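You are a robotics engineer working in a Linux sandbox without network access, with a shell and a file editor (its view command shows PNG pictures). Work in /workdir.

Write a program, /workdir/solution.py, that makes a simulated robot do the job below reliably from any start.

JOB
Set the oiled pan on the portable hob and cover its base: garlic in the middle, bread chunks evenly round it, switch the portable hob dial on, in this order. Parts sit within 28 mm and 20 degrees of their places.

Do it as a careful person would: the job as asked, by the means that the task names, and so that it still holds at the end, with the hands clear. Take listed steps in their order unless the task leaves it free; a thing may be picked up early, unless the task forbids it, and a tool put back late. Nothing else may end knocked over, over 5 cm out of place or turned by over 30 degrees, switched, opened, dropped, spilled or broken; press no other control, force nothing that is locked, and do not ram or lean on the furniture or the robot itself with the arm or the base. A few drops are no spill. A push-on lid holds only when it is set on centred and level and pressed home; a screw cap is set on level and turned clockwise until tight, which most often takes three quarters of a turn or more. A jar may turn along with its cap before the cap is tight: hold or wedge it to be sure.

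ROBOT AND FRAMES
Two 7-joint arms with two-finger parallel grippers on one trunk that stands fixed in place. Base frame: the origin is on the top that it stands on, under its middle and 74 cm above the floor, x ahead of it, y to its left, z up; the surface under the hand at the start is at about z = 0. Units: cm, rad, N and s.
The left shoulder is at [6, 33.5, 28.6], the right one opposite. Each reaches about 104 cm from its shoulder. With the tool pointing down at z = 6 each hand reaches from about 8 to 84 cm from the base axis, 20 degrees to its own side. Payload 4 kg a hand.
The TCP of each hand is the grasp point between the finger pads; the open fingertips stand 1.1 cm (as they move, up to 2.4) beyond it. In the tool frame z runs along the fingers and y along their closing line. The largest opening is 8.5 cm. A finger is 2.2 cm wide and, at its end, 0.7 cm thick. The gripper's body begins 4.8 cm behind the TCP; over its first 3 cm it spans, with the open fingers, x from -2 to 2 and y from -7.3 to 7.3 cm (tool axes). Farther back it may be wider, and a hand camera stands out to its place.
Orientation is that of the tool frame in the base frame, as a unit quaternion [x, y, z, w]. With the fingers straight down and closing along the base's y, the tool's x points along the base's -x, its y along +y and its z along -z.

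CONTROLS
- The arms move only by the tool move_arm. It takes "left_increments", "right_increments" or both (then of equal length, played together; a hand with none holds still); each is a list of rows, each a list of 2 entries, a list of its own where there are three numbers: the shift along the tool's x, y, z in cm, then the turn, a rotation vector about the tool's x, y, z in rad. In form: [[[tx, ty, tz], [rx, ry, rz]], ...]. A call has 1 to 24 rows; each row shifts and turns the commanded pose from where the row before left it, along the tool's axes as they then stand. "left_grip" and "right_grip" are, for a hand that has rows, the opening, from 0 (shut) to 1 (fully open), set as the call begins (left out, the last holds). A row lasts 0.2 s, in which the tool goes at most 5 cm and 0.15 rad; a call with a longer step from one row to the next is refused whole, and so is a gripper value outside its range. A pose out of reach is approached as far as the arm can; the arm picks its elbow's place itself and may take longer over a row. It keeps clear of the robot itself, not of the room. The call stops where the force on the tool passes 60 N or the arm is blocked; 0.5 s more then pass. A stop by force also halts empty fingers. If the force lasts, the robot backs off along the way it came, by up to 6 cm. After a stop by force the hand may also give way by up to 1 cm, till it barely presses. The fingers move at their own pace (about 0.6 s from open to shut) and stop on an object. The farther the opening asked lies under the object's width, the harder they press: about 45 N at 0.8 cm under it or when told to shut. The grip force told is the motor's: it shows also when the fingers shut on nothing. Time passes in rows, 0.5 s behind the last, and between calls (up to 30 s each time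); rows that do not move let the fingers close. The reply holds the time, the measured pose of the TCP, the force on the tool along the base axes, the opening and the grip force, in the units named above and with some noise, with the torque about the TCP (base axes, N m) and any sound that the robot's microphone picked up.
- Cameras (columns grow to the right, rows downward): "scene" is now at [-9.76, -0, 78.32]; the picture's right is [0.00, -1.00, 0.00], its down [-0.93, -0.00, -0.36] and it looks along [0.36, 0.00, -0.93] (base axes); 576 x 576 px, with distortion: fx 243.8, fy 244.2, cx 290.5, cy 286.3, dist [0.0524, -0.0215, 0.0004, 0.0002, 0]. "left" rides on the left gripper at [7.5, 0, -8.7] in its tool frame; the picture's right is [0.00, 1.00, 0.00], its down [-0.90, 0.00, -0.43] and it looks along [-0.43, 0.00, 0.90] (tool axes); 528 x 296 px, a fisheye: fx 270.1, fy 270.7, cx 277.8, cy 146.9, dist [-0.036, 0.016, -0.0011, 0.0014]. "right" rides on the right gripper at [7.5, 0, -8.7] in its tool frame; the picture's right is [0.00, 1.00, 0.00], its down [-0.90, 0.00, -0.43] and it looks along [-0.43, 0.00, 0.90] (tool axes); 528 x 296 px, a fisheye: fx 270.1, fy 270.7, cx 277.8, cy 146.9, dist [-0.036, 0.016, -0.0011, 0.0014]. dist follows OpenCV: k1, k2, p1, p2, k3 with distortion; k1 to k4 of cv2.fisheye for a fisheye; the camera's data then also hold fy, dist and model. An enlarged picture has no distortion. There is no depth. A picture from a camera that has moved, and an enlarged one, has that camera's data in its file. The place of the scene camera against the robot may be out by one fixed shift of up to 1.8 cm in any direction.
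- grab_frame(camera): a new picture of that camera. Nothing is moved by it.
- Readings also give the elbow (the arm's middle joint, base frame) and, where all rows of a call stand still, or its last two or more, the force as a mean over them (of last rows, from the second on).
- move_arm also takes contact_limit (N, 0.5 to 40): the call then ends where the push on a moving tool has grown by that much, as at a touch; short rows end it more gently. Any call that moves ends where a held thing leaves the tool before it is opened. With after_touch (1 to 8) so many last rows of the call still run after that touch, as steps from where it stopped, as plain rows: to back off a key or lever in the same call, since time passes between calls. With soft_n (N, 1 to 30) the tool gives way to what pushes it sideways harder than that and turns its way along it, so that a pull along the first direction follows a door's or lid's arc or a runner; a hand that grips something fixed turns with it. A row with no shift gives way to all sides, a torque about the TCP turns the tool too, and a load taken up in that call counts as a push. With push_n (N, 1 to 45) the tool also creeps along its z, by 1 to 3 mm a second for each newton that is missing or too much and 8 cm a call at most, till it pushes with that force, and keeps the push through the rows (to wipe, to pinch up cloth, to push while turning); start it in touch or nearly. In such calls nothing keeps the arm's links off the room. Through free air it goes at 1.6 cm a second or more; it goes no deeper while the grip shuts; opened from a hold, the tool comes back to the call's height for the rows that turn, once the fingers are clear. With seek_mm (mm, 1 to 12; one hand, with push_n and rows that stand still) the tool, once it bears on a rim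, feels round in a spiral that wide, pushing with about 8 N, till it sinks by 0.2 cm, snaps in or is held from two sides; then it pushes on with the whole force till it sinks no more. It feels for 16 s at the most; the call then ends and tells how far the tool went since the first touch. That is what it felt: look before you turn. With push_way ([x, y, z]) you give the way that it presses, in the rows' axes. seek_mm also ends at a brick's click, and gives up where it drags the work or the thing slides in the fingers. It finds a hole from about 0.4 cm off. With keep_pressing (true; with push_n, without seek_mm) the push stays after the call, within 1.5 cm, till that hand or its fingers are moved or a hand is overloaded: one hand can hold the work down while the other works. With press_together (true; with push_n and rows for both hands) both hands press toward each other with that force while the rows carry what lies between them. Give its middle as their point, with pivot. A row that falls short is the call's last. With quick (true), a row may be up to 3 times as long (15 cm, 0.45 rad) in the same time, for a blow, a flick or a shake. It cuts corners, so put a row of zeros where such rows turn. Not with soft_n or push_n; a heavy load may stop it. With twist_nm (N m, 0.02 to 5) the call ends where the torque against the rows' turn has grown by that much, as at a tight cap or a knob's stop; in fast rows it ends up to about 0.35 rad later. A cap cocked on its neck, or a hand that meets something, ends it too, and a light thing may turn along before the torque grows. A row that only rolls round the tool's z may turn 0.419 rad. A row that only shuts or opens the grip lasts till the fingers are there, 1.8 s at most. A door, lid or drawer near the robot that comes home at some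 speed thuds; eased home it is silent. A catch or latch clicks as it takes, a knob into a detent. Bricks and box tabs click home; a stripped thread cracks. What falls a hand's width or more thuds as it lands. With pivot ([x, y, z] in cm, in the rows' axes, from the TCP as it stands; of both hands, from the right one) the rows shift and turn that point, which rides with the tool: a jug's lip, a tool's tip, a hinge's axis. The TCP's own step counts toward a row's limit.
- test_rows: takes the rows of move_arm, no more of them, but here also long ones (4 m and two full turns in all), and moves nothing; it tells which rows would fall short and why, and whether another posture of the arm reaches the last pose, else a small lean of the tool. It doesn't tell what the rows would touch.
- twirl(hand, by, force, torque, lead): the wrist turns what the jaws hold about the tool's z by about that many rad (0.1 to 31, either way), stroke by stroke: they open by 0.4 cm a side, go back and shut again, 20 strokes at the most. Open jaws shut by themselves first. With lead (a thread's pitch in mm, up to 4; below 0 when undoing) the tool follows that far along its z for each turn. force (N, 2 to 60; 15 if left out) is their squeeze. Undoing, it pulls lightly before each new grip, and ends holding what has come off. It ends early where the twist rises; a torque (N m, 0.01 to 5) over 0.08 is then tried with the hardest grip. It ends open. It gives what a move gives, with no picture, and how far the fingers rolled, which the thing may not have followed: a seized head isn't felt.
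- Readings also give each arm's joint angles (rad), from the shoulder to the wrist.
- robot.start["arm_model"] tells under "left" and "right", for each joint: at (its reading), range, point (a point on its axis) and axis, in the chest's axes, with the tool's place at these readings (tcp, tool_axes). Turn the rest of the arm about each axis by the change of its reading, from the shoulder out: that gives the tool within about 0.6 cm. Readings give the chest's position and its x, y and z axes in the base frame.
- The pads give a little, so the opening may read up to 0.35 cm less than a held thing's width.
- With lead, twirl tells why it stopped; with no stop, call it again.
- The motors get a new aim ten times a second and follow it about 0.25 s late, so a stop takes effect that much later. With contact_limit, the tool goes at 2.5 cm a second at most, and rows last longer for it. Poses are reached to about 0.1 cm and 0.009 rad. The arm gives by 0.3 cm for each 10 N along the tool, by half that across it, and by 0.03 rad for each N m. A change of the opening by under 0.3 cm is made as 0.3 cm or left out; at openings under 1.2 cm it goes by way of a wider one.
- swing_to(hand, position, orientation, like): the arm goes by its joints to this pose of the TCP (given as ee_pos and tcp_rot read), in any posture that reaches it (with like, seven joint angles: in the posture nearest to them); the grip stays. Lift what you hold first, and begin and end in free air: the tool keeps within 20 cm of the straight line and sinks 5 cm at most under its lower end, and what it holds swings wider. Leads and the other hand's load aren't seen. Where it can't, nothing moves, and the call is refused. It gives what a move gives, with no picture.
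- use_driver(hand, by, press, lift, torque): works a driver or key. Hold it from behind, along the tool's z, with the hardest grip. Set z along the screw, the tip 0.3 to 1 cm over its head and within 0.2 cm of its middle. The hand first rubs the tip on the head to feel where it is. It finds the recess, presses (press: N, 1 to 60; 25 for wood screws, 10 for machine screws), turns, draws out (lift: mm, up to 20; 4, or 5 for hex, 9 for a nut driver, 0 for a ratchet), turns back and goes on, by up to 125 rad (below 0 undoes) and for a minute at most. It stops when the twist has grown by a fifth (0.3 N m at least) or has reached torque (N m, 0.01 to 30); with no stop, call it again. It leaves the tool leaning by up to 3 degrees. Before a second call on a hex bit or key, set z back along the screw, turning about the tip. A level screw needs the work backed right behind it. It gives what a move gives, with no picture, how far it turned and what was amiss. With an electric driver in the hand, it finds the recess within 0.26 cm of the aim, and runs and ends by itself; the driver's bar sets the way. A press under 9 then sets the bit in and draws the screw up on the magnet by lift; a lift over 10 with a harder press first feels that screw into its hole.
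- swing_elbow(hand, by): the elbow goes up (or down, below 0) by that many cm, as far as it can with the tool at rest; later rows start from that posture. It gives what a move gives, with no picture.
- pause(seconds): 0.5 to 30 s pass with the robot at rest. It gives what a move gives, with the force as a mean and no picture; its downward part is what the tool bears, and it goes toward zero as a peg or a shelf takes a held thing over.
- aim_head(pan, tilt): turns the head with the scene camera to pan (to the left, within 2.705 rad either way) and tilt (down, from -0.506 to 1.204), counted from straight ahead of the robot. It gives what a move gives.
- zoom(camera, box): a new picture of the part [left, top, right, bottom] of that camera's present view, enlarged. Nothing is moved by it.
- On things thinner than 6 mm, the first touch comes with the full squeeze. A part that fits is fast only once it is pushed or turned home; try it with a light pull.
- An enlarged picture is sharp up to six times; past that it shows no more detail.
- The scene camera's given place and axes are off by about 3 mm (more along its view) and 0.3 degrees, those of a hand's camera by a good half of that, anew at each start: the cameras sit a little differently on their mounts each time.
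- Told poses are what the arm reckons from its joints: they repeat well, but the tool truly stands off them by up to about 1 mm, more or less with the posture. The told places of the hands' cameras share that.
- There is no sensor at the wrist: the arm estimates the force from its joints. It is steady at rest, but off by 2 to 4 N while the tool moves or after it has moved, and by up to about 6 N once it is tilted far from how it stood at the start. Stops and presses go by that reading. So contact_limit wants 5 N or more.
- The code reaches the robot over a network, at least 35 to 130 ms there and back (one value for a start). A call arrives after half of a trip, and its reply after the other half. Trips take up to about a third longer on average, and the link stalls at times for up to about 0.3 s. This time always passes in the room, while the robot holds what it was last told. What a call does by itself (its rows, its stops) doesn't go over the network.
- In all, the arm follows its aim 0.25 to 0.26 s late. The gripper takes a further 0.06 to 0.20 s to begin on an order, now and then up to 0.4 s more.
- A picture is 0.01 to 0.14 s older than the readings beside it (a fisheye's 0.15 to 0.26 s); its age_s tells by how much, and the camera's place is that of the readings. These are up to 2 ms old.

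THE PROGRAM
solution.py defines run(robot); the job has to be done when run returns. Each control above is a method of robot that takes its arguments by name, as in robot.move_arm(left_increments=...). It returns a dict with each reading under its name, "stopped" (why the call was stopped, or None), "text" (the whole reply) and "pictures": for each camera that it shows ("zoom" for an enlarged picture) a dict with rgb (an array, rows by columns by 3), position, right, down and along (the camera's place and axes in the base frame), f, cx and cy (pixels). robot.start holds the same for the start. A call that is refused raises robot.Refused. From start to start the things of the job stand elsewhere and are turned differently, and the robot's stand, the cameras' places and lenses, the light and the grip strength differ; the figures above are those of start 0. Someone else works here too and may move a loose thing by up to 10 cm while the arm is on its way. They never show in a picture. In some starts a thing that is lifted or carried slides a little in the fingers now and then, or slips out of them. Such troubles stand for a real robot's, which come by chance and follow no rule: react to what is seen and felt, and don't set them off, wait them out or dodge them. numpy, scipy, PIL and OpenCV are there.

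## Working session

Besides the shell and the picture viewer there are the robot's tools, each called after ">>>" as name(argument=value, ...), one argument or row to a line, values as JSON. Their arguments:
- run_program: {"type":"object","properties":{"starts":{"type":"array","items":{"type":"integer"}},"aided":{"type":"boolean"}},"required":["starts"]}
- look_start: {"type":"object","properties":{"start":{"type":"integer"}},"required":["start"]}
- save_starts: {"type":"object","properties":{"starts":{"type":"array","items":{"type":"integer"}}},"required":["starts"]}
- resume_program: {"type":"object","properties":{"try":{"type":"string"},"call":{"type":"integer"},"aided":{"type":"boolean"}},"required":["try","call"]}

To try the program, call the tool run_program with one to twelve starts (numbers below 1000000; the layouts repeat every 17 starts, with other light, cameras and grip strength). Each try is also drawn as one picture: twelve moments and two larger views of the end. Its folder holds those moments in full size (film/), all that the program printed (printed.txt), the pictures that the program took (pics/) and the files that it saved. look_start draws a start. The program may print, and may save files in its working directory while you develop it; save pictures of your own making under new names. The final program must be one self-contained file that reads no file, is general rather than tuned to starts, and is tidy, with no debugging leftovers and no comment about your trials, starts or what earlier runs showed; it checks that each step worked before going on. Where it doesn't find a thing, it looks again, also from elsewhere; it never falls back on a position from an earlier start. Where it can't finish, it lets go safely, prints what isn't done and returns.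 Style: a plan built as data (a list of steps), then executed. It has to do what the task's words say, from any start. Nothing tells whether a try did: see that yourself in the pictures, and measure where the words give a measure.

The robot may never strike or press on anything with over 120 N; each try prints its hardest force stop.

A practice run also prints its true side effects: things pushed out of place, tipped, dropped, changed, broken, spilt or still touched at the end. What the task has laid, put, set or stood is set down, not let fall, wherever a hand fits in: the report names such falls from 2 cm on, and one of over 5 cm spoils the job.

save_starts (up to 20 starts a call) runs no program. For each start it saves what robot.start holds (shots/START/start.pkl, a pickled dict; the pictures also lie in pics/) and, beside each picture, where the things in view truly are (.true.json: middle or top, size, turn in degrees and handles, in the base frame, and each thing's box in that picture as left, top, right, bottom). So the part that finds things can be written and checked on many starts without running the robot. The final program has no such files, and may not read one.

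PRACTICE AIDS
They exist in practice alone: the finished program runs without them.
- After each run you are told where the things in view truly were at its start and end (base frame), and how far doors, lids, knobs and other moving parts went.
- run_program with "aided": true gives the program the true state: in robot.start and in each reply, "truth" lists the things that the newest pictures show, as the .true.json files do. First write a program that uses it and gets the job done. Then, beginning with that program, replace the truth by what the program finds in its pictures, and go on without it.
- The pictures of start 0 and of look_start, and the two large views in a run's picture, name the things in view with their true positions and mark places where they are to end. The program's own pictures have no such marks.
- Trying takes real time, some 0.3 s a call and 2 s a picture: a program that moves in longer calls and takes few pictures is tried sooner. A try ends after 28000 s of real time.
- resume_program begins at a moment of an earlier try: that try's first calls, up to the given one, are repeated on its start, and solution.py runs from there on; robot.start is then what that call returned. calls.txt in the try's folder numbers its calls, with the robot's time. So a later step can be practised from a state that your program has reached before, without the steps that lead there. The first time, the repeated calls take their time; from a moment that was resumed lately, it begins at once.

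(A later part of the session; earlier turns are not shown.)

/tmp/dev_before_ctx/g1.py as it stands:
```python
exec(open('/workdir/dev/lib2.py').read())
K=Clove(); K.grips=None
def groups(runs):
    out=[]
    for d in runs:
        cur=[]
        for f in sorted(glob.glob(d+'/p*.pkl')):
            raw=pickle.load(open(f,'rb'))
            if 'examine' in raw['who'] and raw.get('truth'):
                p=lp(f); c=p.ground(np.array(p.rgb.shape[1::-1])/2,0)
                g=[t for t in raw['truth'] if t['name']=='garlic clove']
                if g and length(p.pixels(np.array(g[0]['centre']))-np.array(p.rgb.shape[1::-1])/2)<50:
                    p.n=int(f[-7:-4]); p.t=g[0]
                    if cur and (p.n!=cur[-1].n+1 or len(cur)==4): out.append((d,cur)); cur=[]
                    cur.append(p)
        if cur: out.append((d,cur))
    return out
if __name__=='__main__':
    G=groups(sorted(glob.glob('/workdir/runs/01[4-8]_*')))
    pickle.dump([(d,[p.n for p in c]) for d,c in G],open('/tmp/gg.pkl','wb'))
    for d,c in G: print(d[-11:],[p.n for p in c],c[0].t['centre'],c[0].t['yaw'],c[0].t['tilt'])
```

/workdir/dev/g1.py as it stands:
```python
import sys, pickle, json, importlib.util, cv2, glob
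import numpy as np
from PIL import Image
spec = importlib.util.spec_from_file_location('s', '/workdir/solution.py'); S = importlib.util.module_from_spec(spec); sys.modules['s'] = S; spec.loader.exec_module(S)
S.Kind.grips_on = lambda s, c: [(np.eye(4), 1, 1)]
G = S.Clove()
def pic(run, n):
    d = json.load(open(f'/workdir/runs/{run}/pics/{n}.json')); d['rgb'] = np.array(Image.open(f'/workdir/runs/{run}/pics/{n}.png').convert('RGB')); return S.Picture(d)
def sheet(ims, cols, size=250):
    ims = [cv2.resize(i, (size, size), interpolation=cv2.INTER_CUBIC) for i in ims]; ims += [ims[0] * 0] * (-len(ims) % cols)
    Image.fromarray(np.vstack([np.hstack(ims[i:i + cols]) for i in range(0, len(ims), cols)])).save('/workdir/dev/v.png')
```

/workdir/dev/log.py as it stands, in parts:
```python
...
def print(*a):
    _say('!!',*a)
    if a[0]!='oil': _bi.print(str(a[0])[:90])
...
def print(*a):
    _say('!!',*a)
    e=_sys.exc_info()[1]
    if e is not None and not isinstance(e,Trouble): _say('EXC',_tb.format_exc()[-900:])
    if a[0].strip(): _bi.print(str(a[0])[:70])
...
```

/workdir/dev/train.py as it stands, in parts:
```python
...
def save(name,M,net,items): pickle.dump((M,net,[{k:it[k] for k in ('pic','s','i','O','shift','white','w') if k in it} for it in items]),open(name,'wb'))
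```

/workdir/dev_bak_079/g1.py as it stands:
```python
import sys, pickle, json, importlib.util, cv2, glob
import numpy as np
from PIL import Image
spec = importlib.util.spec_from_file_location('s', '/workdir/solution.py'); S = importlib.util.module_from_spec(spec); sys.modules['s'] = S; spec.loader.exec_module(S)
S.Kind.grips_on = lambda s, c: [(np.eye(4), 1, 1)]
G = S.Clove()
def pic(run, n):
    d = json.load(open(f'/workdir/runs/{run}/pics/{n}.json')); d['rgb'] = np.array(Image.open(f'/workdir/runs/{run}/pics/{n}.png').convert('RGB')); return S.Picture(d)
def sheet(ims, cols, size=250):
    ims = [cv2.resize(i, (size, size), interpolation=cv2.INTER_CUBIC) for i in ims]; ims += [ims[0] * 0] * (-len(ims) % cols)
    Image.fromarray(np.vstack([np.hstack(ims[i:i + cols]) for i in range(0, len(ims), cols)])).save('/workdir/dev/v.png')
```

View /workdir/dev/v.png

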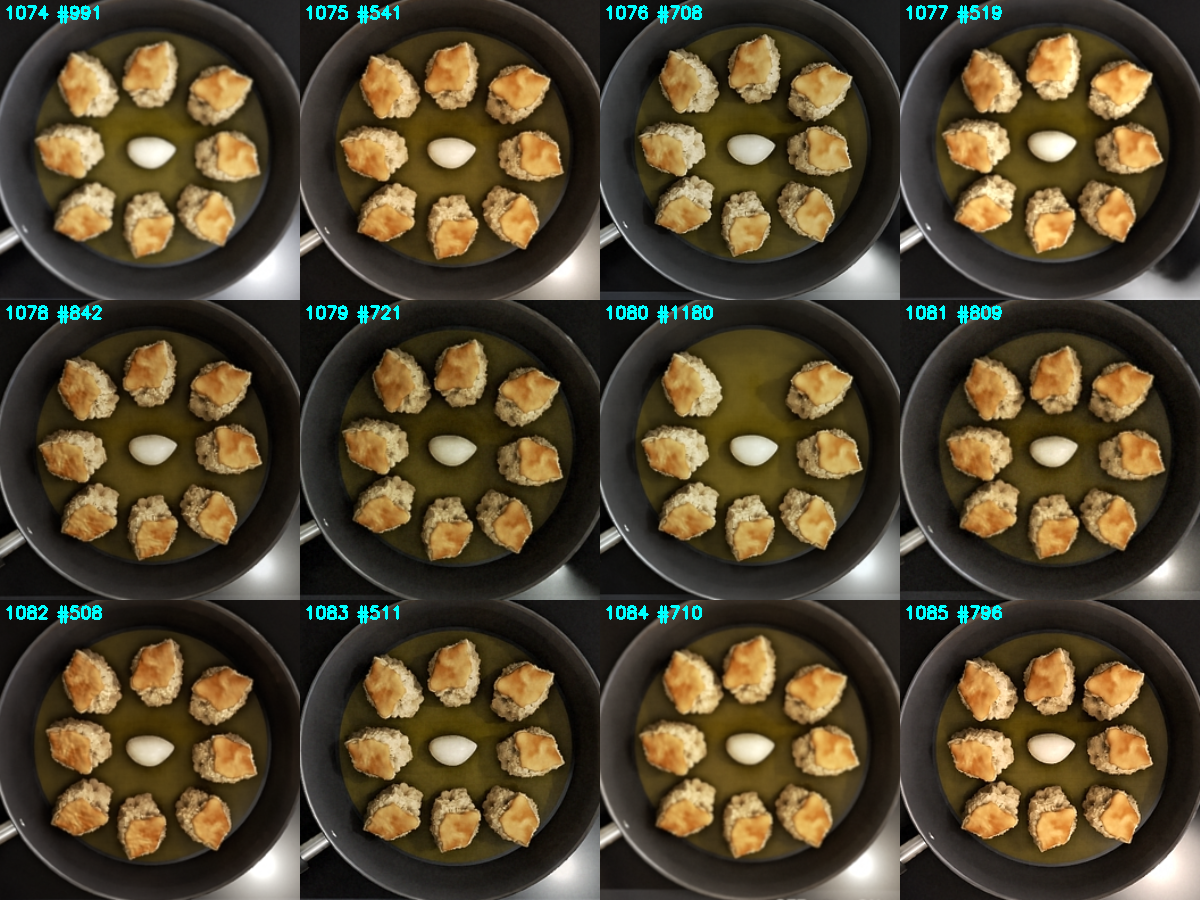

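```bash
cd /workdir; rm -f dev/v.png; python - <<'EOF'
exec(open('/workdir/dev/g1.py').read())
R='080_start1080'
Z=[f for f in sorted(glob.glob(f'runs/{R}/pics/*_zoom.png'),key=lambda f:int(f.split('/')[-1].split('_')[0]))][-2:]; print(Z)
film=Image.open(f'runs/{R}/film.png').convert('RGB').crop((640,600,1280,1000))
out=Image.new('RGB',(1440,400)); out.paste(film,(800,0))
for i,f in enumerate(Z): out.paste(Image.open(f).convert('RGB').resize((400,400)),(400*i,0))
out.save('dev/v.png')
EOF
```

```text
['runs/080_start1080/pics/1275_zoom.png', 'runs/080_start1080/pics/1286_zoom.png']
```

View /workdir/dev/v.png

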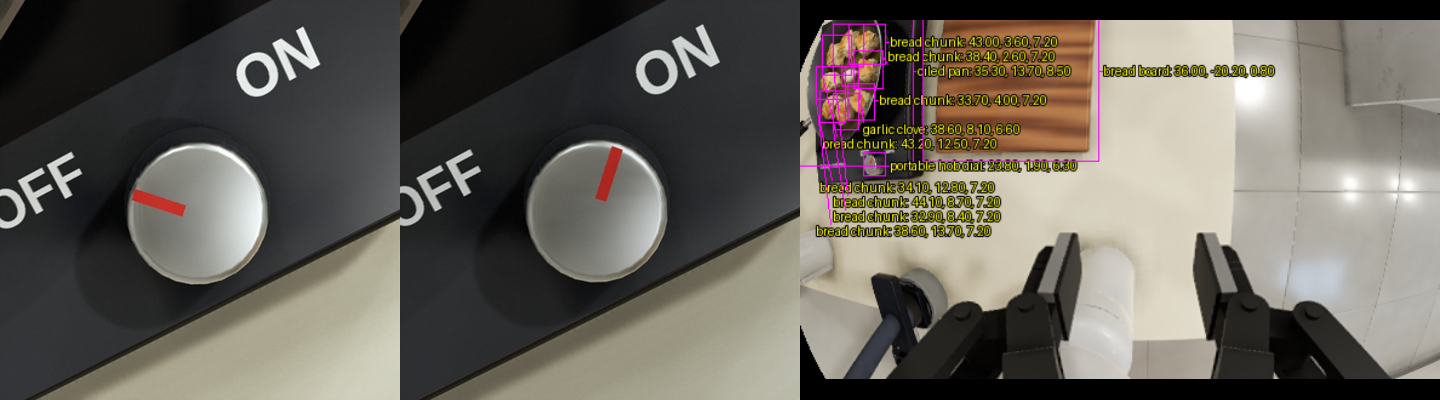

